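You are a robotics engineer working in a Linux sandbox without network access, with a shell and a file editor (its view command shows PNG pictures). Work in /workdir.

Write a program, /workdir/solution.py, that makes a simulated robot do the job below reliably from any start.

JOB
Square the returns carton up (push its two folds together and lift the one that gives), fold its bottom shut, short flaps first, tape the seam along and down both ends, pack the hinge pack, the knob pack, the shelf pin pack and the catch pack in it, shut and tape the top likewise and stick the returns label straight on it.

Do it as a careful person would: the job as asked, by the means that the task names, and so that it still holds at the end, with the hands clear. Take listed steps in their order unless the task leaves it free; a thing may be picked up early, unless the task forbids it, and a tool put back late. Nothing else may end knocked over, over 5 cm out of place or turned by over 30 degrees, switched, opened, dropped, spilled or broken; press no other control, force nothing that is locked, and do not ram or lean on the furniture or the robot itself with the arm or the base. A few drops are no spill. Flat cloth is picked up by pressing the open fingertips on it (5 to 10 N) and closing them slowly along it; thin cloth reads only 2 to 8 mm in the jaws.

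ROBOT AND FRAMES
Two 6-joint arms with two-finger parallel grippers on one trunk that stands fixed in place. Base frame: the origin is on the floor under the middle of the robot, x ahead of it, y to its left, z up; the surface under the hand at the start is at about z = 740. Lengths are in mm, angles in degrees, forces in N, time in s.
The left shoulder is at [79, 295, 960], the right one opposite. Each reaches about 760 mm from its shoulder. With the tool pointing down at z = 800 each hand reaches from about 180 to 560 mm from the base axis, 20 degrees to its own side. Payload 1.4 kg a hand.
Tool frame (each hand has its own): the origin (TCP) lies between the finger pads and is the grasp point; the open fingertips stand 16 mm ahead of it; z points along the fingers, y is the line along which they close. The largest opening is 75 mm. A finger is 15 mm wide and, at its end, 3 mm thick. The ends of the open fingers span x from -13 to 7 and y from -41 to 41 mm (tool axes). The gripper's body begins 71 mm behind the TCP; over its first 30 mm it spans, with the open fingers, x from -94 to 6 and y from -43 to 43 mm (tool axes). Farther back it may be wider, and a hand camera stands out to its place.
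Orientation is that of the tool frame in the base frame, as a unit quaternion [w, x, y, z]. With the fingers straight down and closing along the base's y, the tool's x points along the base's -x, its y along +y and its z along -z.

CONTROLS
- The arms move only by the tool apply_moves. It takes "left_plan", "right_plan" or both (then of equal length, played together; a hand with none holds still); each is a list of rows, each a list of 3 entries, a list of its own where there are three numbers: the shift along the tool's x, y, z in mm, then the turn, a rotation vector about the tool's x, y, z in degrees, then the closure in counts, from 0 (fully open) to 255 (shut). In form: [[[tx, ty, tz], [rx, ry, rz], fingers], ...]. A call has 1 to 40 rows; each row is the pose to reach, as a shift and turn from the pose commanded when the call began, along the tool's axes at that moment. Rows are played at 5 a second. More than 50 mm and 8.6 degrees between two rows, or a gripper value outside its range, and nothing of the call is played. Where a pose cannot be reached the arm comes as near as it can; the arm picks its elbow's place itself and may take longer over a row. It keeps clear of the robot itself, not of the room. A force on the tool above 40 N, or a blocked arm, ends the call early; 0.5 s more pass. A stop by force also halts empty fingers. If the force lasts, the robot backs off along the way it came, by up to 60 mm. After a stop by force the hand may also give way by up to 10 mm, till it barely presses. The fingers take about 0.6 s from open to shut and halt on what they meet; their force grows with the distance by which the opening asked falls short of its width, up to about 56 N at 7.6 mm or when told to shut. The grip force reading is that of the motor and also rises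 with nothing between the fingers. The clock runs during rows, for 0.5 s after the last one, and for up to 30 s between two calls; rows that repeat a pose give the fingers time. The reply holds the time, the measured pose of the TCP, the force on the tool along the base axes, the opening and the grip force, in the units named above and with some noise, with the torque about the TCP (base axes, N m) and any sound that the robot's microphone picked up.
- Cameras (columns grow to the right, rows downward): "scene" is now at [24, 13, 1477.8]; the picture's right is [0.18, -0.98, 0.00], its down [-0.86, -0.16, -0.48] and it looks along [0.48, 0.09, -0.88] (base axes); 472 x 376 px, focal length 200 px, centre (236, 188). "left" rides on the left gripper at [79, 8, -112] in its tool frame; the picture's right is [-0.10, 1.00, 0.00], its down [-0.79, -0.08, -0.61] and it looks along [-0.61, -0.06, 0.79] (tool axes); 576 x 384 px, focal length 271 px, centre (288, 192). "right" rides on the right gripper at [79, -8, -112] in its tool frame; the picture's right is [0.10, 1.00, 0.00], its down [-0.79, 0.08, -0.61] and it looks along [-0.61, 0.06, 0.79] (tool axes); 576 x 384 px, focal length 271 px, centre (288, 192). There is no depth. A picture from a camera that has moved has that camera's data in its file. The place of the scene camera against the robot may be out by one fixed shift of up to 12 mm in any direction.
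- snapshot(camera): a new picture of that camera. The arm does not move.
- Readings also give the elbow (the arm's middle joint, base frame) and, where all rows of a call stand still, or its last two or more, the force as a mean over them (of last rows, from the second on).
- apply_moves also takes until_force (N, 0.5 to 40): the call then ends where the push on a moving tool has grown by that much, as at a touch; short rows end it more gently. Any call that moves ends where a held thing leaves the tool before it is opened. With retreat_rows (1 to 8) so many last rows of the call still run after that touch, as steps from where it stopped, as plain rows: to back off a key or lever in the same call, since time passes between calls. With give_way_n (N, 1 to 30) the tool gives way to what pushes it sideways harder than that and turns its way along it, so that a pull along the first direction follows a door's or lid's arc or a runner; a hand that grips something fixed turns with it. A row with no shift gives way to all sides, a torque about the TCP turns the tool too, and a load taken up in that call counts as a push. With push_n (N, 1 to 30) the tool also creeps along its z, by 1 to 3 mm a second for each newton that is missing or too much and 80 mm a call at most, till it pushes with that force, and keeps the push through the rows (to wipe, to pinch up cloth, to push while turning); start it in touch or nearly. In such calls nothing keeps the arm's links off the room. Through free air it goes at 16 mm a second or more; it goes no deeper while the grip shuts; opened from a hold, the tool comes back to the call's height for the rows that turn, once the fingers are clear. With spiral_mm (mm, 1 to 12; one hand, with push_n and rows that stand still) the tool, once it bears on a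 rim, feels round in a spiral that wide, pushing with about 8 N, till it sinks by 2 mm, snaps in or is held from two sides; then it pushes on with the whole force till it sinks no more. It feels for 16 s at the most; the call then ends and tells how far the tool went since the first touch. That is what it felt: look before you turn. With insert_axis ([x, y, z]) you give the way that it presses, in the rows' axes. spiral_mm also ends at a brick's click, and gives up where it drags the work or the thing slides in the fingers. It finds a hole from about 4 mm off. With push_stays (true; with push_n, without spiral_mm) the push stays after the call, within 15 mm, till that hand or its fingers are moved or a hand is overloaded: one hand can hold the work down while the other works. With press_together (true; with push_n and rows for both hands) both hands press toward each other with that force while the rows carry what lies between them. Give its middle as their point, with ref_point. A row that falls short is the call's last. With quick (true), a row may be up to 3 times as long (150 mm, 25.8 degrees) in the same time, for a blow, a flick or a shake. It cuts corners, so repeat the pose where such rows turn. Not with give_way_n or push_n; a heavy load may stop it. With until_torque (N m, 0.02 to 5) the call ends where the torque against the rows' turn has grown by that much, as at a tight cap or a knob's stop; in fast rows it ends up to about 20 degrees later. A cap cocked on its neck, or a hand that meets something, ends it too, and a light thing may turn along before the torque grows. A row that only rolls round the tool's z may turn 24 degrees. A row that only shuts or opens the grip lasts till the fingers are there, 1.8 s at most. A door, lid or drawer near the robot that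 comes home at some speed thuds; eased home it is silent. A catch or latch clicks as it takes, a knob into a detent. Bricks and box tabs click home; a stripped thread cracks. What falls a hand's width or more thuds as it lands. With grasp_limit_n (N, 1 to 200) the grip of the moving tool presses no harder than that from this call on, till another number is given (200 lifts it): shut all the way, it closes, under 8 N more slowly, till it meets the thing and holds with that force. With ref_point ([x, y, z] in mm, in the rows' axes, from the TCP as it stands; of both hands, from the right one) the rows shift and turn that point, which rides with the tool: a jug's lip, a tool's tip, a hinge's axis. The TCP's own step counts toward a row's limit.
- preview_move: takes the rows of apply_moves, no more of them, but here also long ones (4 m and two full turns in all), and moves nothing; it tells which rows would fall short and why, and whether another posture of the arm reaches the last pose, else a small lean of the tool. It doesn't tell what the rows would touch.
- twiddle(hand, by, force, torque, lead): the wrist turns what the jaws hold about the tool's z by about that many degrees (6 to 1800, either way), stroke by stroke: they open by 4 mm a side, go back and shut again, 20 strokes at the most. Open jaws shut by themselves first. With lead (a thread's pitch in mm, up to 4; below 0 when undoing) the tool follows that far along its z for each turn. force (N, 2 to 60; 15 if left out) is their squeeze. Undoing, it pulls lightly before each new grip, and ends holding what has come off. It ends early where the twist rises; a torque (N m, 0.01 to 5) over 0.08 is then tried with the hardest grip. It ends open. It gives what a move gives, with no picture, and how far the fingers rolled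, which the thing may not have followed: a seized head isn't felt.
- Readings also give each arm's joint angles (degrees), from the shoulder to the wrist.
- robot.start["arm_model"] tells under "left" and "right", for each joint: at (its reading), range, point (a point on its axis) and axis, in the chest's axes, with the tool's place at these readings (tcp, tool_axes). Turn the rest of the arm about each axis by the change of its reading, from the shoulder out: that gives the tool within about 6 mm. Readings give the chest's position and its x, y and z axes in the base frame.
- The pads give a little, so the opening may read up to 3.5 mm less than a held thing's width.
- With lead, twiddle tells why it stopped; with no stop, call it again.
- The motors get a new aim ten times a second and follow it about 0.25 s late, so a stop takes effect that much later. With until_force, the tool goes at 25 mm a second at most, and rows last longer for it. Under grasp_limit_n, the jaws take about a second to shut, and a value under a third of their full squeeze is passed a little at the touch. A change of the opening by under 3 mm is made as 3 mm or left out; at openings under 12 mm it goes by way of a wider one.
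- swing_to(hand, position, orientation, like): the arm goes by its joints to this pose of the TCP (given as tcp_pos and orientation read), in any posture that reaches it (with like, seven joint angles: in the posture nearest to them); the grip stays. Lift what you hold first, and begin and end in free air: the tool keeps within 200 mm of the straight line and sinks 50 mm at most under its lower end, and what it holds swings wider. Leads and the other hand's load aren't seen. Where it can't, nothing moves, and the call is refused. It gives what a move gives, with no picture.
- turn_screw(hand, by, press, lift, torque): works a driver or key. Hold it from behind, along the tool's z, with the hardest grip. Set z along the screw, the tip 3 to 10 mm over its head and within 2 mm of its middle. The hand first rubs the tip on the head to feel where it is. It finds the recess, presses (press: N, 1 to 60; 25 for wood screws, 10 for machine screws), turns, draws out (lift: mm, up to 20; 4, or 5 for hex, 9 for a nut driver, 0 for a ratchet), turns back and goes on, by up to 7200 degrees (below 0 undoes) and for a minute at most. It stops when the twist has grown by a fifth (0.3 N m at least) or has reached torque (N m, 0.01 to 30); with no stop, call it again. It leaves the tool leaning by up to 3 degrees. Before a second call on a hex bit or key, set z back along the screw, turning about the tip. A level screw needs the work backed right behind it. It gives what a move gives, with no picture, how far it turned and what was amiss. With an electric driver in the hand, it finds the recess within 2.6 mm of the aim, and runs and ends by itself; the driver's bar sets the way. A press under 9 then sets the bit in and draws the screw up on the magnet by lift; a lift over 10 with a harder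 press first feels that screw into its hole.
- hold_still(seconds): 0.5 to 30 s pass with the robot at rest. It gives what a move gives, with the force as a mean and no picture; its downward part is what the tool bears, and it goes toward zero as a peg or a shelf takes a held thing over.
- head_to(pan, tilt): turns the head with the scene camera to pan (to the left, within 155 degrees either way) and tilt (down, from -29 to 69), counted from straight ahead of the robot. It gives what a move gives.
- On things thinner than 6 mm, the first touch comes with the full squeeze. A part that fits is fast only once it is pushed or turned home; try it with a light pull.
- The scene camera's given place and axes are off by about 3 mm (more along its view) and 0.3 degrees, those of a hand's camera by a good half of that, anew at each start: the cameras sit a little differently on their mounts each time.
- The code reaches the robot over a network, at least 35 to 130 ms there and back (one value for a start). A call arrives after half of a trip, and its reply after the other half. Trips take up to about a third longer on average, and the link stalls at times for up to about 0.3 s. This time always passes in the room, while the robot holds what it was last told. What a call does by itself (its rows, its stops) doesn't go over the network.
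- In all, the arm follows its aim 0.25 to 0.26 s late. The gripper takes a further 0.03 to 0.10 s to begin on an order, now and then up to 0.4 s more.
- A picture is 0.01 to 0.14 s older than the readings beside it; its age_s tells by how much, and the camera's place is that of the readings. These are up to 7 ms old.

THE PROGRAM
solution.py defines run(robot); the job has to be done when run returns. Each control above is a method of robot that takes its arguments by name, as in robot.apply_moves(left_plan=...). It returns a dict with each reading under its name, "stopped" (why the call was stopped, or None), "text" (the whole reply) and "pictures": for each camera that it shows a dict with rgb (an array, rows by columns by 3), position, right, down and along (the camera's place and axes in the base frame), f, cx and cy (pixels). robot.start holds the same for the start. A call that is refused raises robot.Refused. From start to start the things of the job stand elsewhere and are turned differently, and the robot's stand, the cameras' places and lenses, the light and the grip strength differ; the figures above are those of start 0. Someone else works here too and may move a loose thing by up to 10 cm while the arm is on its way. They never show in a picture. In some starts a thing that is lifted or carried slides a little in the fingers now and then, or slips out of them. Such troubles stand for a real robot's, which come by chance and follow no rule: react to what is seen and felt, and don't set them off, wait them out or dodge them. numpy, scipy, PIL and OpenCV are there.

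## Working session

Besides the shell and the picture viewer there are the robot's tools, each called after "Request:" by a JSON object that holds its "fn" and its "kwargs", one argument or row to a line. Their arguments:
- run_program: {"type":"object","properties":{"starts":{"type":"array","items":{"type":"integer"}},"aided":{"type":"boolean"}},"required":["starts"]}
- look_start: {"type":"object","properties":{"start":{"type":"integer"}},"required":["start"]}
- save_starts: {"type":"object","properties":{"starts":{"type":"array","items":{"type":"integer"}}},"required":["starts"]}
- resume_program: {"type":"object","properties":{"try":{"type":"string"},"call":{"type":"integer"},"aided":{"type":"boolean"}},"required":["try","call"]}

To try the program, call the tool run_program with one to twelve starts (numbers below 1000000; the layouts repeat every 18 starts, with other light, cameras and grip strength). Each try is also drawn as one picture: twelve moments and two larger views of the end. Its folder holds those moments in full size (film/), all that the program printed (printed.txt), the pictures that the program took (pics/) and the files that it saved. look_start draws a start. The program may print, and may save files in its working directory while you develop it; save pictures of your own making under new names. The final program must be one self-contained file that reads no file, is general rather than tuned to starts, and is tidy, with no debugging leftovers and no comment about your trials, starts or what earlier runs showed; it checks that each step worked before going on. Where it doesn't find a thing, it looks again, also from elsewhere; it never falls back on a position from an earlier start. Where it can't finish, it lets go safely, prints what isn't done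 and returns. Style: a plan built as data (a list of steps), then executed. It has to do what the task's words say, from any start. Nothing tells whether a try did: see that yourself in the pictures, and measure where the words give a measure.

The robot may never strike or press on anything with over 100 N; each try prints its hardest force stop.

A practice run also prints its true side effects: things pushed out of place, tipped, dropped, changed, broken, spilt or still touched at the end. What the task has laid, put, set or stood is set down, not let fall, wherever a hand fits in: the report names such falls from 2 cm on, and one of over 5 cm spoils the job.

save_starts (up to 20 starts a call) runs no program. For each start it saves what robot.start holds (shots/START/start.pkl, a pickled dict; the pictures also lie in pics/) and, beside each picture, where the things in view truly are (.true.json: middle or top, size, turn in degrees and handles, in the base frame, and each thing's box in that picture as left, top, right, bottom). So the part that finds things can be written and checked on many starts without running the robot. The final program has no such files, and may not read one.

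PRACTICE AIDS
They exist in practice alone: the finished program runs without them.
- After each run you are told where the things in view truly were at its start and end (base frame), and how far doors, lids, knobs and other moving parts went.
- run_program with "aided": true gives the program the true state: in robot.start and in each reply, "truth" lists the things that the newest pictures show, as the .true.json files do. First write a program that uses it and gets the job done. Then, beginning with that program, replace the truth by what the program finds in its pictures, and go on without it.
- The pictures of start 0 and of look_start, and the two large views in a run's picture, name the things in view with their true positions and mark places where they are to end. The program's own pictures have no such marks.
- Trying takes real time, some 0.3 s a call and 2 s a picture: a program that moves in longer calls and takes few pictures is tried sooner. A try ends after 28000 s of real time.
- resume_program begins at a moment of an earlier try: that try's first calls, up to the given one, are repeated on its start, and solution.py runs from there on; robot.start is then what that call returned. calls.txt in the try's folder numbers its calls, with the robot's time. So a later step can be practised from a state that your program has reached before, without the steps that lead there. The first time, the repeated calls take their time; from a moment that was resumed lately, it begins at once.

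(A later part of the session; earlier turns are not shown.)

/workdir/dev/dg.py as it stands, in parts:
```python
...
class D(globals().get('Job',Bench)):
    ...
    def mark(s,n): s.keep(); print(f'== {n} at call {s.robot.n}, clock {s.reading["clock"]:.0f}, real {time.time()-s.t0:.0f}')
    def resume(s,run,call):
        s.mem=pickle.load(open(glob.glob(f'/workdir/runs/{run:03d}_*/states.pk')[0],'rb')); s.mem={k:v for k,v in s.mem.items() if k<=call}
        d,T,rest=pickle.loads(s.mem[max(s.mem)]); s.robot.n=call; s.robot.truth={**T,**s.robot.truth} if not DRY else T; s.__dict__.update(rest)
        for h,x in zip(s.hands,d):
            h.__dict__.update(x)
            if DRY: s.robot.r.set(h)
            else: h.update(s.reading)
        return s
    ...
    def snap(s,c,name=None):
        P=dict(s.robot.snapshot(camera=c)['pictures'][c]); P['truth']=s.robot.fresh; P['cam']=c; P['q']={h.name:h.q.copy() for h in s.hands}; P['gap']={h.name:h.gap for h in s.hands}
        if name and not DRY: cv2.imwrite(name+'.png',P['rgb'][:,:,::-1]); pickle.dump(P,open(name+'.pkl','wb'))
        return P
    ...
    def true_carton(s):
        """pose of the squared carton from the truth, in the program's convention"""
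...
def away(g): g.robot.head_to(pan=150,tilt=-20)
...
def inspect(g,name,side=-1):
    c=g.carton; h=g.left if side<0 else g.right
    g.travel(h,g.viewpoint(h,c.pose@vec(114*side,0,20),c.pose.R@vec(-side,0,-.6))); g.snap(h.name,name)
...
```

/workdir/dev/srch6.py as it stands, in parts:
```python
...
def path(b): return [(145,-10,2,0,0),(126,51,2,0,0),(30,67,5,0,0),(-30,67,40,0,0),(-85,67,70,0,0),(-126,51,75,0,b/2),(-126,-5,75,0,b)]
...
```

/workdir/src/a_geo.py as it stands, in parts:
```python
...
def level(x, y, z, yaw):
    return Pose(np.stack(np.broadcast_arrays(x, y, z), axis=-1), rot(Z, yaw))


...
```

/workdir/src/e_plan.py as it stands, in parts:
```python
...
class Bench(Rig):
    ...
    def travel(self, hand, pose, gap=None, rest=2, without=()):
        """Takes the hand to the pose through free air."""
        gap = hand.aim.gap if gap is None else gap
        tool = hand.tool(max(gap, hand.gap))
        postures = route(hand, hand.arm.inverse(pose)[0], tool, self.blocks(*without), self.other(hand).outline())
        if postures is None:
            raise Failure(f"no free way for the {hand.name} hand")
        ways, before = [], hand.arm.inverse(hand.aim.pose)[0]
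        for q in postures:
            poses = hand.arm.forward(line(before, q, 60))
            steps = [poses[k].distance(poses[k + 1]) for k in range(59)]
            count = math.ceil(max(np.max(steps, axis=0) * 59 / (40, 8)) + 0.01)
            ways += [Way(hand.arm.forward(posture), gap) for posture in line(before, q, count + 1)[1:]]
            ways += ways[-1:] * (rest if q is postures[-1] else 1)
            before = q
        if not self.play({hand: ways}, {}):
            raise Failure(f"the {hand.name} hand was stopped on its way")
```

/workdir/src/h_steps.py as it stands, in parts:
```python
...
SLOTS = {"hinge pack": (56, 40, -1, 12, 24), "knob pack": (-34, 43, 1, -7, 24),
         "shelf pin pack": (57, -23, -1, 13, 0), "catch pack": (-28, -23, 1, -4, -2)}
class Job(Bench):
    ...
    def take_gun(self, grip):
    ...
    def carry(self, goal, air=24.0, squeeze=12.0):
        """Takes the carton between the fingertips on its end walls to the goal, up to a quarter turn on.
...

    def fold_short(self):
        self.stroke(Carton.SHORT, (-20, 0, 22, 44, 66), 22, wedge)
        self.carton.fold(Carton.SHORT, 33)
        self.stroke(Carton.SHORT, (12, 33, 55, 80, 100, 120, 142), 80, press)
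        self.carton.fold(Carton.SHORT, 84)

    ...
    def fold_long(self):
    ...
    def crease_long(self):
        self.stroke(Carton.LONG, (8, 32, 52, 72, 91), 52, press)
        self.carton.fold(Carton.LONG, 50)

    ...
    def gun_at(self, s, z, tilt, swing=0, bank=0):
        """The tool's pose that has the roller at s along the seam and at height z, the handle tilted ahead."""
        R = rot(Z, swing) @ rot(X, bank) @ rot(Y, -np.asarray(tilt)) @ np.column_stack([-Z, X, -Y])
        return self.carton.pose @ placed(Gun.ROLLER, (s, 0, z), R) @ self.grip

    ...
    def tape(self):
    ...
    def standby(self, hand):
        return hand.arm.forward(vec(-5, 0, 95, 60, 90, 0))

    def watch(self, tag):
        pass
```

```bash
cd /workdir; ./lg | grep -v "^  grip"
```

```text
/workdir/runs/073_start5
hinge pack [85.0, 52.0, 40.0]
knob pack [70.0, 50.0, 38.0]
shelf pin pack [80.0, 45.0, 30.0]
catch pack [65.0, 50.0, 35.0]
[ 383.6 -223.4  795. ] -87.69917498519068
== moved at call 247, clock 451, real 41
   ## 250 at e -2 -0 1 F 0 -0 2 g 75.0/0 ('-2 -1 15', 'in carton', '-445 -74 -35', -61, 0)
   ## 253 lifted e -1 -1 -4 F -0 -0 -4 g 51.0/21 ('-1 8 15', 'in carton', '-452 -78 15', -61, 0)
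   ## 255 above e 2 -4 1 F -4 3 -1 g 51.0/21 ('0 -1 16', 'in carton', '-238 7 19', 59, 1)
   ## 257 down e -0 -1 2 F 1 -0 3 g 51.0/21 ('-0 0 16', 'in carton', '-242 6 -35', 59, 1)
   ## 260 back e -1 1 -4 F -1 -1 -2 g 60.0/0 ('-3 -1 65', 'in carton', '-242 6 -35', 59, 0)
hinge pack planned 380 20 760 -30 is [380.0, 19.0, 760.0] -29.0
== brought at call 262, clock 474, real 72
   ## 265 at e -1 -1 1 F 0 0 1 g 74.7/0 ('25 -1 23', 'in carton', '-242 6 -35', 59, 0)
   ## 268 lifted e -2 -1 -6 F 0 -0 -3 g 51.0/19 ('26 2 23', 'in carton', '-238 4 14', 60, 1)
   ## 270 above e 3 4 -1 F 0 0 1 g 51.0/20 ('26 6 23', 'in carton', '16 -3 155', 3, 6)
   ## 272 down e -4 2 -2 F -0 -0 1 g 51.0/20 ('29 6 19', 'in carton', '58 28 -19', 2, 23)
   ## 275 back e 2 -1 -0 F -3 -1 -1 g 60.0/0 ('33 -31 210', 'in carton', '56 35 -28', 4, 0)
[ 382.1 -223.2  795. ] -86.23483070663983
== hinge pack at call 278, clock 508, real 116
   ## 281 at e -0 -1 1 F -1 -0 1 g 74.1/0 ('0 1 14', 'in carton', '-564 -1 -36', 76, 0)
   ## 284 lifted e -2 -1 -2 F 0 -0 -4 g 49.2/21 ('-1 -1 14', 'in carton', '-562 -2 16', 77, 0)
   ## 286 above e 0 2 1 F -3 2 -1 g 49.2/21 ('-8 9 13', 'in carton', '-257 18 20', -64, 1)
   ## 288 down e -0 2 2 F -0 -0 -2 g 49.2/21 ('-9 9 14', 'in carton', '-257 18 -34', -64, 1)
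   ## 291 back e 1 1 -3 F -0 0 -1 g 58.2/0 ('-8 10 65', 'in carton', '-257 18 -36', -64, 0)
knob pack planned 380 20 759 -150 is [383.0, 34.0, 759.0] -150.0
== brought at call 293, clock 532, real 149
   ## 296 at e -0 0 1 F -1 -1 2 g 74.1/0 ('-19 -1 20', 'in carton', '-257 18 -36', -64, 0)
   ## 299 lifted e -0 -3 -5 F 1 -1 -4 g 49.2/20 ('-19 7 19', 'in carton', '-260 14 14', -63, 1)
   ## 301 above e 0 0 1 F 1 0 -0 g 49.2/20 ('-32 8 17', 'in carton', '-38 -8 154', -1, 18)
   ## 303 down e -6 -4 -2 F -2 -1 5 g 49.2/20 ('-32 8 15', 'in carton', '-44 27 -20', -1, 23)
   ## 306 back e 1 2 -1 F -3 -2 -2 g 58.2/0 ('-59 -32 197', 'in carton', '-43 34 -29', -1, 0)
[ 382.1 -223.2  795. ] -86.23483070663983
== knob pack at call 309, clock 566, real 196
   ## 312 at e 5 -1 3 F -2 0 1 g 69.3/0 ('2 -7 5', 'in carton', '-502 162 -33', -8, 90)
   ## 315 lifted e 1 -1 -4 F 1 -0 -2 g 29.4/17 ('2 14 3', 'in carton', '-504 138 17', -9, 91)
   ## 317 above e 0 2 1 F -2 2 0 g 29.4/18 ('15 -0 3', 'in carton', '-253 1 22', 57, 91)
   ## 319 down e -1 1 2 F 1 -1 3 g 29.4/18 ('14 1 3', 'in carton', '-253 1 -32', 57, 91)
   ## 322 back e -1 -0 -4 F 1 -0 -3 g 53.4/0 ('15 2 53', 'in carton', '-253 1 -33', 57, 90)
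shelf pin pack planned 380 20 755 -30 is [367.0, 29.0, 762.0] -29.0
== brought at call 324, clock 593, real 232
   ## 327 at e -1 -1 -0 F -1 0 1 g 69.0/0 ('23 -2 17', 'in carton', '-253 1 -33', 57, 90)
   ## 330 lifted e -2 -2 -6 F 0 -0 -3 g 29.4/18 ('23 1 16', 'in carton', '-249 -1 18', 59, 89)
   ## 332 above e 2 -1 -3 F 0 -0 1 g 29.1/22 ('25 7 17', 'in carton', '20 -5 159', 2, 91)
   ## 334 down e -2 -1 2 F -0 0 4 g 29.1/20 ('28 7 14', 'in carton', '63 -32 -25', 0, 90)
   ## 337 back e 2 -1 1 F -3 -2 -1 g 53.1/0 ('39 40 208', 'in carton', '62 -35 -25', 2, 90)
[ 376.6 -220.4  795. ] -84.48940686250036
== shelf pin pack at call 340, clock 630, real 278
   ## 343 at e -1 -1 2 F -1 -1 2 g 74.4/0 ('3 1 13', 'in carton', '-337 78 -38', 77, 0)
   ## 346 lifted e -1 -1 -4 F 0 1 -3 g 48.9/20 ('2 3 12', 'in carton', '-339 79 13', 77, 0)
   ## 348 above e -0 -2 0 F -3 2 -0 g 48.9/20 ('-7 11 13', 'in carton', '-292 31 18', -51, 0)
   ## 350 down e -2 -1 -0 F -1 0 0 g 48.9/20 ('-8 11 13', 'in carton', '-294 30 -37', -51, 1)
   ## 353 back e -1 0 -2 F 1 0 -1 g 57.9/0 ('6 11 65', 'in carton', '-294 30 -38', -51, 0)
catch pack planned 380 60 757 -135 is [378.0, 75.0, 757.0] -135.0
== brought at call 355, clock 652, real 308
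   ## 358 at e -2 0 1 F 0 1 0 g 74.1/0 ('-19 -2 17', 'in carton', '-294 30 -38', -51, 0)
   ## 361 lifted e -0 -0 -5 F 0 -1 -3 g 48.9/20 ('-18 9 16', 'in carton', '-300 24 12', -51, 0)
   ## 363 above e 1 -0 -2 F 4 2 1 g 48.9/21 ('-30 9 14', 'in carton', '-35 -7 155', -1, 11)
   ## 365 down e -1 -0 1 F 0 -1 0 g 48.9/20 ('-27 8 14', 'in carton', '-38 -32 -26', -1, 2)
   ## 368 back e 1 1 -2 F -2 -2 -1 g 57.9/0 ('-54 34 198', 'in carton', '-36 -33 -30', 0, 0)
[ 372.1 -219.7  795. ] -83.23683441355833
== catch pack at call 371, clock 685, real 356
```

```bash
cd /workdir; python3 - <<'EOF'
s=open('/workdir/src/h_steps.py').read()
import re
s=re.sub(r"\n        print\(\[round.*","",s)
s=s.replace("def fold_short(self):","def fold_short(self, over=142):").replace("(12, 33, 55, 80, 100, 120, 142)","(12, 33, 55, 80, 100, 118, over)")
open('/workdir/src/h_steps.py','w').write(s)
EOF
cat > solution.py <<'EOF'
import sys; sys.path.insert(0,'/workdir/dev')
from dg import *
def run(robot):
    g=D(robot,5).resume(73,371); L,R=g.hands; c=g.carton
    for k in SLOTS: g.things.pop(k)
    g.carry(level(438,-122,795,-86),air=3); c.pose=g.true_carton(); g.watch('moved'); g.mark('moved')
    g.travel(R,g.standby(R));  g.travel(L,g.standby(L))
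    g.fold_short(134); c.pose=g.true_carton(); g.mark('short')
    g.travel(L,g.standby(L))
    g.fold_long(); c.pose=g.true_carton(); g.mark('long')
    g.crease_long(); c.pose=g.true_carton(); g.mark('creased')
    g.travel(L,g.standby(L))
    g.take_gun(g.WORK_GRIP); g.mark('gun')
    g.tape(); g.mark('taped')
    c.pose=g.true_carton(); g.travel(R,g.gun_at(200,160,0)); inspect(g,'l0'); g.snap('scene','s0'); g.mark('seen'); away(g)
EOF
./dr
```

```text
  plan r turn the carton over: cost 19 room 17 16 22 29 29 28 28 clear 16 16 16 16 16 16 16Traceback (most recent call last):
  File "/workdir/./dr", line 24, in <module>
    os.chdir(tempfile.mkdtemp()); solution.run(Dry(int(sys.argv[1]) if len(sys.argv)>1 else 5))
                                  ~~~~~~~~~~~~^^^^^^^^^^^^^^^^^^^^^^^^^^^^^^^^^^^^^^^^^^^^^^^^^
  File "/workdir/solution.py", line 6, in run
    g.carry(level(438,-122,795,-86),air=3); c.pose=g.true_carton(); g.watch('moved'); g.mark('moved')
    ~~~~~~~^^^^^^^^^^^^^^^^^^^^^^^^^^^^^^^
  File "/workdir/src/h_steps.py", line 219, in carry
    self.travel(hand, ways[0].pose, paths[hand][0].gap, rest=0)
    ~~~~~~~~~~~^^^^^^^^^^^^^^^^^^^^^^^^^^^^^^^^^^^^^^^^^^^^^^^^
  File "/workdir/src/e_plan.py", line 156, in travel
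    raise Failure(f"no free way for the {hand.name} hand")
a_geo.Failure: no free way for the right hand
```

```bash
cd /workdir; sed -i 's/tool = hand.tool(max(gap, hand.gap))/tool = hand.tool(gap if gap or not len(hand.held) else hand.gap)/' src/e_plan.py; ./dr
```

```text
  plan r turn the carton over: cost 19 room 17 16 22 29 29 28 28 clear 16 16 16 16 16 16 16
== moved at call 382, clock 21, real 3
  plan l fold the flaps: cost 27 room 15 21 16 12 10 clear 27 12 12 11 10
  plan r fold the flaps: cost 15 room 19 18 28 19 28 clear 27 10 10 10 8
  plan l fold the flaps: cost 18 room 44 45 46 44 46 49 39 clear 39 16 16 16 16 16 12
  plan r fold the flaps: cost 10 room 16 21 26 24 28 31 33 clear 39 16 16 16 16 16 16
== short at call 401, clock 69, real 8
  plan r hold the flaps down: cost 2 room 62 clear 16
  grip l fold a long flap: cost 30 room 24 19 30 28 15 3 34 28 clear 15 24 18 21 22 13 20 27 z0 1 -10 -2 y0 10 1 0 q 20 42 97 -26 26 -21 .. 18 31 128 -53 30 -53
  grip l fold a long flap: cost 4 room 35 28 27 20 17 15 22 16 clear 40 40 40 19 15 13 19 40 z0 1 -10 -2 y0 10 1 0 q 32 20 138 -52 37 -14 .. 18 31 124 -38 18 13
  grip r fold a long flap: cost 1242 room -2 -13 -8 -16 -21 -25 -13 -22 clear 25 40 21 16 11 9 10 40 z0 -1 10 -2 y0 10 1 0 q -17 55 99 90 23 24 .. -23 65 80 110 34 51
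== long at call 422, clock 116, real 12
  plan l fold the flaps: cost 15 room 22 31 24 31 31 clear 40 20 16 16 16
  plan r fold the flaps: cost 7 room 21 24 26 26 25 clear 40 23 16 16 15
== creased at call 429, clock 131, real 15
== gun at call 434, clock 147, real 16
  plan l hold the flaps down: cost 2 room 36 clear 40
   grip fix 0 -0 -0 0 0 0
  plan l hold the carton: cost 1 room 26 clear 16
== taped at call 451, clock 211, real 18
  plan l look: cost 0 room 40 clear 40
== seen at call 455, clock 220, real 18
```

```bash
cd /workdir; ls; cat solution.py; wc -l src/*.py dev/dg.py
```

```text
dev
dr
lg
pics
runs
shots
solution.py
src
start0
v
import sys; sys.path.insert(0,'/workdir/dev')
from dg import *
def run(robot):
    g=D(robot,5).resume(73,371); L,R=g.hands; c=g.carton
    for k in SLOTS: g.things.pop(k)
    g.carry(level(438,-122,795,-86),air=3); c.pose=g.true_carton(); g.watch('moved'); g.mark('moved')
    g.travel(R,g.standby(R));  g.travel(L,g.standby(L))
    g.fold_short(134); c.pose=g.true_carton(); g.mark('short')
    g.travel(L,g.standby(L))
    g.fold_long(); c.pose=g.true_carton(); g.mark('long')
    g.crease_long(); c.pose=g.true_carton(); g.mark('creased')
    g.travel(L,g.standby(L))
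    g.take_gun(g.WORK_GRIP); g.mark('gun')
    g.tape(); g.mark('taped')
    c.pose=g.true_carton(); g.travel(R,g.gun_at(200,160,0)); inspect(g,'l0'); g.snap('scene','s0'); g.mark('seen'); away(g)
  164 src/a_geo.py
  104 src/b_arm.py
  137 src/c_rig.py
   81 src/d_things.py
  166 src/e_plan.py
  468 src/h_steps.py
  139 dev/dg.py
 1259 total
```

```bash
cd /workdir; cat src/a_geo.py src/b_arm.py
```

```text
import copy
import itertools
import math
import re

import cv2
import numpy as np
from scipy import ndimage, optimize, spatial
from scipy.spatial.transform import Rotation

X, Y, Z = np.eye(3)
HANDS = ("left", "right")


class Failure(Exception):
    """A step cannot be completed."""


# ---------------------------------------------------------------- geometry

def vec(*a):
    return np.array(a, float)


def norm(v):
    return np.linalg.norm(v, axis=-1)


def unit(v):
    v = np.asarray(v, float)
    return v / norm(v)[..., None]


def sind(a):
    return np.sin(np.radians(a))


def cosd(a):
    return np.cos(np.radians(a))


def atan2d(y, x):
    return np.degrees(np.arctan2(y, x))


def wrap(a, period=360.0):
    return (a + period / 2) % period - period / 2


def heading(v):
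    return atan2d(v[..., 1], v[..., 0])


def line(a, b, count):
    return np.linspace(np.array(a, float), np.array(b, float), count)


def grid(*ranges):
    """All combinations of the values, as one array for each range."""
    return np.array(list(itertools.product(*ranges)), float).T


def rot(axis, deg):
    x, y, z = unit(axis)
    k = np.array([[0, -z, y], [z, 0, -x], [-y, x, 0]])
    a = np.radians(np.asarray(deg, float))[..., None, None]
    return np.eye(3) + np.sin(a) * k + (1 - np.cos(a)) * (k @ k)


def spin(R, v):
    return (R @ np.asarray(v, float)[..., None])[..., 0]


def rotvec(R):
    return np.degrees(Rotation.from_matrix(R).as_rotvec())


def from_rotvec(v):
    return Rotation.from_rotvec(np.radians(v)).as_matrix()


def axes(z, y):
    """The frame with this z axis whose y axis is nearest to y."""
    z = unit(z)
    x = unit(np.cross(y, z))
    return np.stack(np.broadcast_arrays(x, np.cross(z, x), z), axis=-1)


class Pose:
    """A rigid placement, or an array of them."""

    def __init__(self, p=(0, 0, 0), R=np.eye(3)):
        self.p, self.R = np.array(p, float), np.array(R, float)

    def __matmul__(self, other):
        if isinstance(other, Pose):
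            return Pose(self @ other.p, self.R @ other.R)
        if self.R.ndim == 2:
            return np.asarray(other, float) @ self.R.T + self.p
        return spin(self.R, other) + self.p

    def __add__(self, shift):
        return Pose(self.p + shift, self.R)

    def __sub__(self, shift):
        return Pose(self.p - shift, self.R)

    def __getitem__(self, index):
        shape = np.broadcast_shapes(self.p.shape[:-1], self.R.shape[:-2])
        return Pose(np.broadcast_to(self.p, shape + (3,))[index], np.broadcast_to(self.R, shape + (3, 3))[index])

    @property
    def yaw(self):
        return heading(self.R[..., 0])

    def inv(self):
        back = np.swapaxes(self.R, -1, -2)
        return Pose(-spin(back, self.p), back)

    def turned(self, axis, deg, about):
        R = rot(axis, deg)
        return Pose(about + spin(R, self.p - about), R @ self.R)

    def toward(self, other, part, point=(0, 0, 0)):
        """Part of the way to the other pose; the given point of the frame goes straight."""
        R = self.R @ from_rotvec(rotvec(self.R.T @ other.R) * part)
        return placed(point, (self @ point) * (1 - part) + (other @ point) * part, R)

    def distance(self, other):
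        return norm(self.p - other.p), norm(rotvec(self.R.T @ other.R))


def placed(point, where, R):
    """The pose with orientation R that has its own point at where."""
    return Pose(np.asarray(where, float) - spin(R, point), R)


def level(x, y, z, yaw):
    return Pose(np.stack(np.broadcast_arrays(x, y, z), axis=-1), rot(Z, yaw))


def carried(pose, balls):
    """Balls (x, y, z, radius) that are given in the frame of the pose, or of each of many."""
    points = balls[:, :3] @ np.swapaxes(pose.R, -1, -2) + pose.p[..., None, :]
    return np.concatenate([points, np.broadcast_to(balls[:, 3:], points.shape[:-1] + (1,))], axis=-1)


class Block:
    """An oriented box."""

    def __init__(self, pose, size):
        self.pose, self.half = pose, np.array(size, float) / 2

    def gaps(self, balls):
        d = np.abs(self.pose.inv() @ balls[..., :3]) - self.half
        return norm(np.maximum(d, 0)) + np.minimum(d.max(axis=-1), 0) - balls[..., 3]

    def balls(self, spacing=25.0):
        """Points that fill the box, in the frame that its pose is given in."""
        points = grid(*[np.linspace(-h, h, 1 + math.ceil(2 * h / spacing)) for h in self.half]).T
        return np.column_stack([self.pose @ points, np.zeros(len(points))])


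DOWN = axes(-Z, Y)
from a_geo import *


# ---------------------------------------------------------------- the arms

TIP = vec(-1, 0, 16)
NOSE = vec(7, 0, 16)


def finger_outline():
    """Points on the edges of one finger, whose pad lies in the plane y = 0."""
    levels = [(16, -8, 7, 3), (0, -25, 8, 7), (-20, -45, 9, 14), (-35, -66, 10, 22), (-48, -95, 10, 30),
              (-66, -95, 10, 30)]
    points = []
    for a, b in zip(levels, levels[1:]):
        for z, back, front, thick in line(a, b, 3)[:2]:
            for x in np.linspace(back, front, 2 + int((front - back) / 30)):
                points += [(x, 0, z, 0), (x, thick, z, 0)]
    return np.array(points)


FINGER = finger_outline()
GRIPPER = np.array([(x, y, -78, 8) for x in np.linspace(-86, -2, 5) for y in np.linspace(-37, 37, 4)]
                   + [(-44, 0, z, 30) for z in (-105, -125, -145, -166)] + [(-82, 0, -98, 14)]
                   + [(x, 0, -123, 5) for x in (0, 15, 30, 45, 60)], float)


class Arm:
    """Closed-form kinematics of one arm. Joint angles are in degrees; arrays of postures are allowed."""
    LOW = vec(-148, -88, 2, -88, 2, -118)
    HIGH = vec(173, 118, 175, 88, 178, 118)
    HUB, UPPER, FORE, CRANK, WRIST = 19.9, 264.1, 252.3, 13.82, 74.0
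    TOOL = vec(43.95, 0, 166.3)
    STIFFNESS = vec(200, 350, 280, 20, 15, 12) * 1000 * math.pi / 180

    def __init__(self, hand):
        self.side = 1 if hand == "right" else -1
        self.base = vec(60, -300 * self.side, 959.6)

    def joints(self, q):
        """Shoulder, elbow, wrist pitch joint and wrist centre."""
        out = rot(Z, self.side * q[..., 0])[..., 0]
        pitch = np.cumsum(q[..., 1:4], axis=-1) - (0, self.CRANK, 0)
        points = [self.base + out * self.HUB]
        for k, length in enumerate((self.UPPER, self.FORE, self.WRIST)):
            points.append(points[-1] + length * (out * sind(pitch[..., k, None]) + Z * cosd(pitch[..., k, None])))
        return points

    def forward(self, q):
        s = self.side
        R = (rot(Z, s * q[..., 0]) @ rot(Y, q[..., 1:4].sum(-1) - 180) @ rot(X, s * (90 - q[..., 4]))
             @ DOWN @ rot(Z, s * q[..., 5]))
        return Pose(self.joints(q)[3] + R @ self.TOOL, R)

    def inverse(self, pose):
        """Joint angles for the pose, and the degrees left to the nearest joint stop."""
        s = self.side
        w = pose.p - pose.R @ self.TOOL - self.base
        swing = heading(w)
        R = rot(Z, -swing) @ pose.R
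        yaw = np.degrees(np.arcsin(np.clip(R[..., 1, 2], -1, 1)))
        pitch = atan2d(R[..., 0, 2], R[..., 2, 2]) % 360
        r = norm(w[..., :2]) - self.HUB - self.WRIST * sind(pitch)
        z = w[..., 2] - self.WRIST * cosd(pitch)
        c = (r * r + z * z - self.UPPER ** 2 - self.FORE ** 2) / (2 * self.UPPER * self.FORE)
        bend = np.degrees(np.arccos(np.clip(c, -1, 1)))
        upper = atan2d(r, z) - atan2d(self.FORE * sind(bend), self.UPPER + self.FORE * cosd(bend))
        elbow = bend + self.CRANK
        q = np.stack([s * swing, upper, elbow, pitch - upper - elbow, 90 - s * yaw,
                      s * atan2d(R[..., 1, 0], R[..., 1, 1])], axis=-1)
        return q, self.room(q) - 200 * np.maximum(0, c - 1)

    def room(self, q):
        return np.minimum(np.minimum(q - self.LOW, self.HIGH - q).min(axis=-1), q[..., 2] - self.CRANK - 15)

    def jacobian(self, q, point):
        """Shift of the point (rows 0 to 2) and turn (rows 3 to 5) for a radian of each joint."""
        s = self.side
        shoulder, elbow, wrist, centre = self.joints(q)
        swing = rot(Z, s * q[0])
        pitch = swing @ Y
        yaw = -s * swing @ rot(Y, q[1] + q[2] + q[3] - 180) @ X
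        turns = np.array([s * Z, pitch, pitch, pitch, yaw, s * self.forward(q).R[:, 2]])
        pivots = np.array([self.base, shoulder, elbow, wrist, centre, centre])
        return np.vstack([np.cross(turns, point - pivots).T, turns.T])

    def lead(self, q, point, force):
        """The joint angles by which the aim must lead for the point to exert this force."""
        return self.jacobian(q, point)[:3].T @ force / self.STIFFNESS

    def tool_outline(self, gap):
        finger = FINGER + (0, gap / 2, 0, 0)
        return np.vstack([finger, finger * (1, -1, 1, 1), GRIPPER, [(82, -8 * self.side, -120, 17)]])

    def outline(self, q, tool):
        """Balls that cover the arm's links, after those that ride with the tool."""
        shoulder, elbow, wrist, centre = self.joints(q)
        back = np.cross(rot(Z, self.side * q[..., 0])[..., 1], centre - wrist) / -self.WRIST
        points = np.concatenate([line(shoulder, elbow, 6)[2:], line(elbow, wrist, 8)[1:],
                                 line(wrist + 30 * back, centre + 65 * back, 3), [centre + 35 * back]])
        points = np.moveaxis(points, 0, -2)
        radii = np.broadcast_to(np.r_[[45] * 4, np.linspace(72, 45, 7), [34] * 3, 30], points.shape[:-1])
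        links = np.concatenate([points, radii[..., None]], axis=-1)
        return np.concatenate([carried(self.forward(q), tool), links], axis=-2)
```

```bash
cd /workdir; cat src/c_rig.py src/d_things.py src/e_plan.py
```

```text
from b_arm import *


# ---------------------------------------------------------------- moving the hands

class Way:
    """A waypoint: tool pose, finger gap, and a force to exert at a point of the tool."""

    def __init__(self, pose=None, gap=None, push=(0, 0, 0), at=(0, 0, 0)):
        self.pose, self.gap = pose, gap
        self.push, self.at = np.array(push, float), np.array(at, float)


class Hand:
    """One arm's readings and command, its joint offsets, and what it holds."""

    def __init__(self, name, reading):
        self.name = name
        self.arm = Arm(name)
        self.offset = np.zeros(6)
        self.held = np.zeros((0, 4))
        self.weight, self.weight_at = 0.0, np.zeros(3)
        self.update(reading)
        self.sent = self.arm.forward(self.q)
        self.aim = Way(self.pose(), 0.0 if self.squeeze > 3 else self.gap)

    def update(self, reading):
        self.q = np.delete(np.array(reading[self.name + "_joint angles"], float), 2)
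        self.gap = reading[self.name + "_finger_gap"]
        self.squeeze = reading[self.name + "_finger_force"]
        self.force = np.array(reading[self.name + "_contact_force"], float)

    def pose(self):
        return self.arm.forward(self.q + self.offset)

    def tool(self, gap=None, touching=False):
        """Balls round the tool and its load. For work by touch, the fingertips may come closer."""
        balls = self.arm.tool_outline(self.gap if gap is None else gap)
        if touching:
            balls[:, 3] -= np.maximum(0, 16 - 0.3 * (TIP[2] - balls[:, 2]))
        return np.vstack([balls, self.held])

    def outline(self, pose=None, gap=None):
        q = self.q + self.offset if pose is None else self.arm.inverse(pose)[0]
        return self.arm.outline(q, self.tool(gap))

    def command(self, way):
        """The pose that the motors have to aim at for the waypoint, with the push and the load's sag."""
        q = self.arm.inverse(way.pose)[0]
        lead = self.arm.lead(q, way.pose @ way.at, way.push)
        lead += self.arm.lead(q, way.pose @ self.weight_at, Z * self.weight)
        return self.arm.forward(np.clip(q - self.offset + lead, Arm.LOW + 0.5, Arm.HIGH - 0.5))


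class Rig:
    """Moves the hands through true poses, allowing for joint offsets and soft joints."""

    def __init__(self, robot):
        self.robot = robot
        self.reading = robot.start
        self.left, self.right = self.hands = [Hand(name, robot.start) for name in HANDS]

    def take(self, reading):
        self.reading = reading
        for hand in self.hands:
            hand.update(reading)
        return reading

    def other(self, hand):
        return self.right if hand is self.left else self.left

    def go(self, hand, *ways, **options):
        return self.move({hand: ways}, **options)

    def move(self, paths, step=30.0, turn=7.0, rest=0, **options):
        """Plays one list of waypoints for each hand given, all equally long. False if it was stopped."""
        last = {hand: hand.aim for hand in paths}
        rows = {hand: [] for hand in paths}
        for stage in zip(*paths.values()):
            goal, count = {}, 1
            for hand, way in zip(paths, stage):
                a, way = last[hand], way if isinstance(way, Way) else Way(way)
                at = way.at if way.at.any() or not a.push.any() else a.at
                goal[hand] = b = Way(a.pose if way.pose is None else way.pose,
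                                     a.gap if way.gap is None else way.gap, way.push, at)
                shift, angle = a.pose.distance(b.pose)
                shift = max(shift, norm(a.pose @ at - b.pose @ at)) + 2.5 * norm(b.push - a.push)
                count = max(count, math.ceil(shift / step - 1e-6), math.ceil(angle / turn - 1e-6))
            for hand in paths:
                a, b = last[hand], goal[hand]
                rows[hand] += [Way(a.pose.toward(b.pose, part, b.at), b.gap, a.push + (b.push - a.push) * part, b.at)
                               for part in np.arange(1, count + 1) / count]
            last = goal
        return self.play({hand: ways + ways[-1:] * rest for hand, ways in rows.items()}, options)

    def play(self, rows, options):
        queue, before = [], {hand: hand.sent for hand in rows}
        for ways in zip(*rows.values()):
            poses = {hand: hand.command(way) for hand, way in zip(rows, ways)}
            sizes = [before[hand].distance(poses[hand]) for hand in rows]
            count = max(1, max(math.ceil(max(shift / 48, angle / 8.3)) for shift, angle in sizes))
            queue += [{hand: (before[hand].toward(poses[hand], k / count), way) for hand, way in zip(rows, ways)}
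                      for k in range(1, count + 1)]
            before = poses
        while queue:
            count = 1
            while count < min(40, len(queue)) and all(
                    hand.sent.distance(queue[count][hand][0])[1] < 160 for hand in rows):
                count += 1
            part, queue = queue[:count], queue[count:]
            plans = {}
            for hand in rows:
                steps = [(hand.sent.inv() @ row[hand][0], row[hand][1].gap) for row in part]
                plans[hand.name + "_plan"] = [[pose.p.tolist(), rotvec(pose.R).tolist(), 255 * (1 - gap / 75)]
                                              for pose, gap in steps]
            self.take(self.robot.apply_moves(**plans, **options))
            if self.reading["stopped"] or "out of reach" in self.reading["text"]:
                self.halted(part)
                return False
            for hand in rows:
                hand.sent, hand.aim = part[-1][hand]
        return True

    def halted(self, rows):
        """After a stop the command is the measured pose, or lies on the path as far as the tool got."""
        text = self.reading["stopped"] or self.reading["text"]
        found = re.search(r"row (\d+)", text)
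        rows = rows[:int(found.group(1))] if found else rows
        for hand in rows[0]:
            now = hand.arm.forward(hand.q)
            path = [(hand.sent, hand.aim)] + [row[hand] for row in rows]
            tries = [(a[0].toward(b[0], part), a[1], b[1], part)
                     for a, b in list(zip(path, path[1:]))[-6:] for part in np.linspace(0, 1, 11)]
            sent, a, b, part = min(tries, key=lambda t: np.dot(t[0].distance(now), (1, 2)))
            hand.sent, hand.aim = sent, Way(a.pose.toward(b.pose, part), b.gap, b.push, b.at)
            if "now the measured" in text:
                hand.sent, hand.aim = now, Way(hand.pose(), b.gap)
from c_rig import *


# ---------------------------------------------------------------- the things of the job

TABLE = 740.0
FIXTURES = [Block(Pose((600, 0, TABLE - 50)), (1000, 2400, 100)),
            Block(Pose((30, 0, 885)), (250, 810, 30)),
            Block(Pose((15, 5, 1200)), (100, 100, 640))]


class Thing:
    """A rigid thing: its pose, and boxes (middle, size) in its own frame."""

    def __init__(self, pose, boxes):
        self.pose, self.boxes = pose, boxes

    def blocks(self, pose=None):
        return [Block((pose or self.pose) @ Pose(middle), size) for middle, size in self.boxes]

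    def balls(self, pose):
        return np.vstack([block.balls() for block in self.blocks(pose)])


class Pack(Thing):
    def __init__(self, pose, size):
        super().__init__(pose, [((0, 0, 0), size)])
        self.size = vec(*size)


class Gun(Thing):
    """x runs from the handle to the roller, and z is up while the gun lies on its side plate."""
    ROLLER, ROLLER_RADIUS = vec(141, -50.5, 0), 12.0
    HEIGHT, WEIGHT, BALANCE = 29.0, 5.0, vec(10, -5, 0)

    def __init__(self, pose):
        super().__init__(pose, [((-90, -18.5, 0), (129, 22, 34)), ((36, 9, 0), (109, 72, 58)),
                                ((36, 9, 0), (72, 109, 58)), ((108, -22, 0), (36, 50, 58)),
                                ((141, -45, 0), (24, 35, 58))])


class Carton:
    """x runs along the seam, z toward the upper end; the origin is midway between the walls.

    lean is the angle by which it is out of square, with the wall at +y shifted toward +x."""
    LENGTH, WIDTH, HEIGHT, FLAP = 228.0, 168.0, 106.0, 81.0
    SHORT, LONG = 0, 1
    SPAN = (150, 216)

    def __init__(self, pose, lean=0.0):
        self.pose, self.lean = pose, lean
        self.flat = False
        self.angles = {key: 0.0 for key in itertools.product((1, -1), (self.SHORT, self.LONG), (1, -1))}

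    def at(self, pose):
        twin = copy.deepcopy(self)
        twin.pose = pose
        return twin

    def wall(self, kind, side):
        """A wall's frame: the origin is in its middle, x is the carton's z, z its outward normal."""
        slanted = rot(Z, -self.lean)
        out = side * (slanted @ X, Y)[kind]
        middle = side * (110 * X, slanted @ Y * 80)[kind] + 2 * out
        return self.pose @ Pose(middle, np.column_stack([Z, np.cross(out, Z), out]))

    def flap(self, end, kind, side, angle=None):
        """A flap's frame: the origin is mid-hinge, x runs out along it, z is its outward normal."""
        angle = self.angles[end, kind, side] if angle is None else angle
        return self.wall(kind, side) @ Pose(X * end * (49, 53)[kind], rot(Z, 90 - 90 * end) @ rot(Y, angle))

    def fold(self, kind, angle, end=1):
        self.angles.update({(end, kind, side): angle for side in (1, -1)})

    def blocks(self, *without):
        if self.flat:
            return [Block(self.pose, (382, 268, 12))]
        walls = [Block(self.wall(kind, side), ((98, 164, 4), (106, 224, 4))[kind])
                 for kind in (self.SHORT, self.LONG) for side in (1, -1)]
        return walls + [Block(self.flap(*key) @ Pose(X * self.FLAP / 2), (self.FLAP, self.SPAN[key[1]], 4))
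                        for key in self.angles if key not in without]
from d_things import *


# ---------------------------------------------------------------- planning

FAR = 40.0


def clearance(balls, blocks, others=None):
    """The least gap, up to FAR, between each set of balls and the blocks or other balls."""
    flat = balls.reshape(-1, 4)
    gaps = np.full(len(flat), FAR)
    low, high = flat[:, :3] - flat[:, 3:] - FAR, flat[:, :3] + flat[:, 3:] + FAR

    def near(a, b):
        return np.flatnonzero(((high > a) & (low < b)).all(axis=1))

    for block in blocks:
        reach = np.abs(block.pose.R) @ block.half
        some = near(block.pose.p - reach, block.pose.p + reach)
        gaps[some] = np.minimum(gaps[some], block.gaps(flat[some]))
    sizes = np.digitize(others[:, 3], (3, 12, 20)) if others is not None else ()
    for part in [others[sizes == size] for size in set(sizes)]:
        some = near((part[:, :3] - part[:, 3:]).min(axis=0), (part[:, :3] + part[:, 3:]).max(axis=0))
        distance, nearest = spatial.cKDTree(part[:, :3]).query(flat[some, :3], distance_upper_bound=FAR + 90)
        gaps[some] = np.minimum(gaps[some], distance - part[nearest % len(part), 3] - flat[some, 3])
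    return gaps.reshape(balls.shape[:-1]).min(axis=-1)


def strain(room, gap):
    """The cost of a posture that is short of joint room or of clearance."""
    return np.maximum(0, 18 - room) ** 2 / 8 + np.maximum(0, 16 - gap) ** 2 / 4 + 1e3 * ((room < 3) | (gap < 2))


class Stage:
    """Tool poses that would all do at one moment, with a cost for each and what is in the way then.

    The hand must also have room when it is moved by each of the shifts."""

    def __init__(self, poses, cost, blocks, gap=0.0, others=None, shifts=()):
        self.poses, self.cost, self.blocks, self.gap, self.others = poses[:], cost, blocks, gap, others
        self.shifts = [np.zeros(3), *shifts]


def choose(hand, stages, keep=250, smooth=1.0):
    """The best pose of each stage, such that the arm moves little between them, and the worst cost."""
    layers = []
    for stage in stages:
        q, room = map(np.array, zip(*[hand.arm.inverse(stage.poses + shift) for shift in stage.shifts]))
        cost = stage.cost + strain(room.min(axis=0), FAR)
        best = np.argsort(cost)[:keep * 3]
        balls = hand.arm.outline(q[:, best], hand.tool(stage.gap, touching=True))
        cost = cost[best] + strain(90, clearance(balls, stage.blocks, stage.others).min(axis=0))
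        order = np.argsort(cost)[:keep]
        layers.append((best[order], q[0, best[order]], cost[order]))
    total, back = layers[0][2], []
    for (_, before, _), (_, q, cost) in zip(layers, layers[1:]):
        sums = total + smooth * ((q[:, None] - before) ** 2).sum(-1) / 100
        back.append(sums.argmin(axis=1))
        total = cost + sums.min(axis=1)
    picks = [total.argmin()]
    for links in reversed(back):
        picks.insert(0, links[picks[0]])
    return ([stage.poses[layer[0][k]] for stage, layer, k in zip(stages, layers, picks)],
            max(layer[2][k] for layer, k in zip(layers, picks)))


def choose_all(hand, stages, keep=300):
    """The one index that suits all the stages best, as for a grip that is kept, and its cost."""
    postures = [[hand.arm.inverse(stage.poses + shift) for shift in stage.shifts] for stage in stages]
    rooms = [np.min([room for _, room in shifted], axis=0) for shifted in postures]
    cost = sum(stage.cost for stage in stages) + strain(np.min(rooms, axis=0), FAR)
    best = np.argsort(cost)[:keep]
    gaps = [clearance(hand.arm.outline(q[best], hand.tool(stage.gap, touching=True)), stage.blocks, stage.others)
            for stage, shifted in zip(stages, postures) for q, _ in shifted]
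    cost = cost[best] + strain(90, np.min(gaps, axis=0))
    return best[cost.argmin()], cost.min()


def route(hand, goal, tool, blocks, others):
    """Postures that lead from the hand's aim to the goal posture, clear of everything; None if none is found."""
    arm = hand.arm
    start = arm.inverse(hand.aim.pose)[0]
    ends = arm.outline(np.array([start, goal]), tool)
    slack = clearance(ends, blocks, others)
    if slack[1] < 1 or arm.room(goal) < 1:
        return None

    def length(a, b):
        return np.abs((a - b) * (1.5, 1.5, 1.2, 1, 1, 0.8)).max(axis=-1) + 0.1 * norm(a - b)

    def free(q, wanted):
        balls = arm.outline(q, tool)
        moved = norm(balls[:, None, :, :3] - ends[..., :3])[..., :len(tool)].mean(axis=-1)
        need = np.minimum(wanted, (slack - 1 + 0.15 * moved).min(axis=1))
        return clearance(balls, blocks, others) >= need

    def joined(a, b, wanted):
        return free(line(a, b, 3 + int(length(a, b) / 4))[1:-1], wanted).all()

    rng = np.random.default_rng(0)
    for wanted, count in ((25, 150), (25, 500), (12, 500), (4, 500)):
        if joined(start, goal, wanted):
            return [goal]
        vias = start + (goal - start) * rng.uniform(0, 1, (count, 1))
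        vias += (rng.normal(size=(count, 6)) * (20, 20, 25, 30, 25, 25) - (0, 18, 5, 0, 0, 0)) * rng.uniform(
            0.2, 1.3, (count, 1))
        vias = vias[arm.room(vias) > 8]
        vias = vias[free(vias, wanted + 10)]
        outward, inward = [], []
        for via in vias[np.argsort(length(start, vias) + length(vias, goal))][:count // 6]:
            first, second = joined(start, via, wanted), joined(via, goal, wanted)
            if first and second:
                return [via, goal]
            outward += [via] * bool(first)
            inward += [via] * bool(second)
        pairs = sorted(itertools.product(outward, inward),
                       key=lambda p: length(start, p[0]) + length(*p) + length(p[1], goal))
        for a, b in pairs[:40]:
            if joined(a, b, wanted):
                return [a, b, goal]
    return None


class Bench(Rig):
    """The robot with what it knows of the things before it."""

    def __init__(self, robot):
        super().__init__(robot)
        self.things = {}

    def blocks(self, *without):
        return FIXTURES + [block for name, thing in self.things.items() if name not in without
                           for block in thing.blocks()]

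    def plan(self, hand, stages, what, **options):
        poses, cost = choose(hand, stages, **options)
        if cost >= 1e3:
            raise Failure(f"the {hand.name} hand has no room to {what}")
        return poses

    def plan_grip(self, stages, what, hands=None):
        """The hand and its poses that suit all the stages best."""
        (index, cost), hand = min(((choose_all(hand, stages), hand) for hand in hands or self.hands),
                                  key=lambda option: option[0][1])
        if cost >= 1e3:
            raise Failure(f"no hand has room to {what}")
        return hand, [stage.poses[index] for stage in stages]

    def travel(self, hand, pose, gap=None, rest=2, without=()):
        """Takes the hand to the pose through free air."""
        gap = hand.aim.gap if gap is None else gap
        tool = hand.tool(gap if gap or not len(hand.held) else hand.gap)
        postures = route(hand, hand.arm.inverse(pose)[0], tool, self.blocks(*without), self.other(hand).outline())
        if postures is None:
            raise Failure(f"no free way for the {hand.name} hand")
        ways, before = [], hand.arm.inverse(hand.aim.pose)[0]
        for q in postures:
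            poses = hand.arm.forward(line(before, q, 60))
            steps = [poses[k].distance(poses[k + 1]) for k in range(59)]
            count = math.ceil(max(np.max(steps, axis=0) * 59 / (40, 8)) + 0.01)
            ways += [Way(hand.arm.forward(posture), gap) for posture in line(before, q, count + 1)[1:]]
            ways += ways[-1:] * (rest if q is postures[-1] else 1)
            before = q
        if not self.play({hand: ways}, {}):
            raise Failure(f"the {hand.name} hand was stopped on its way")
```

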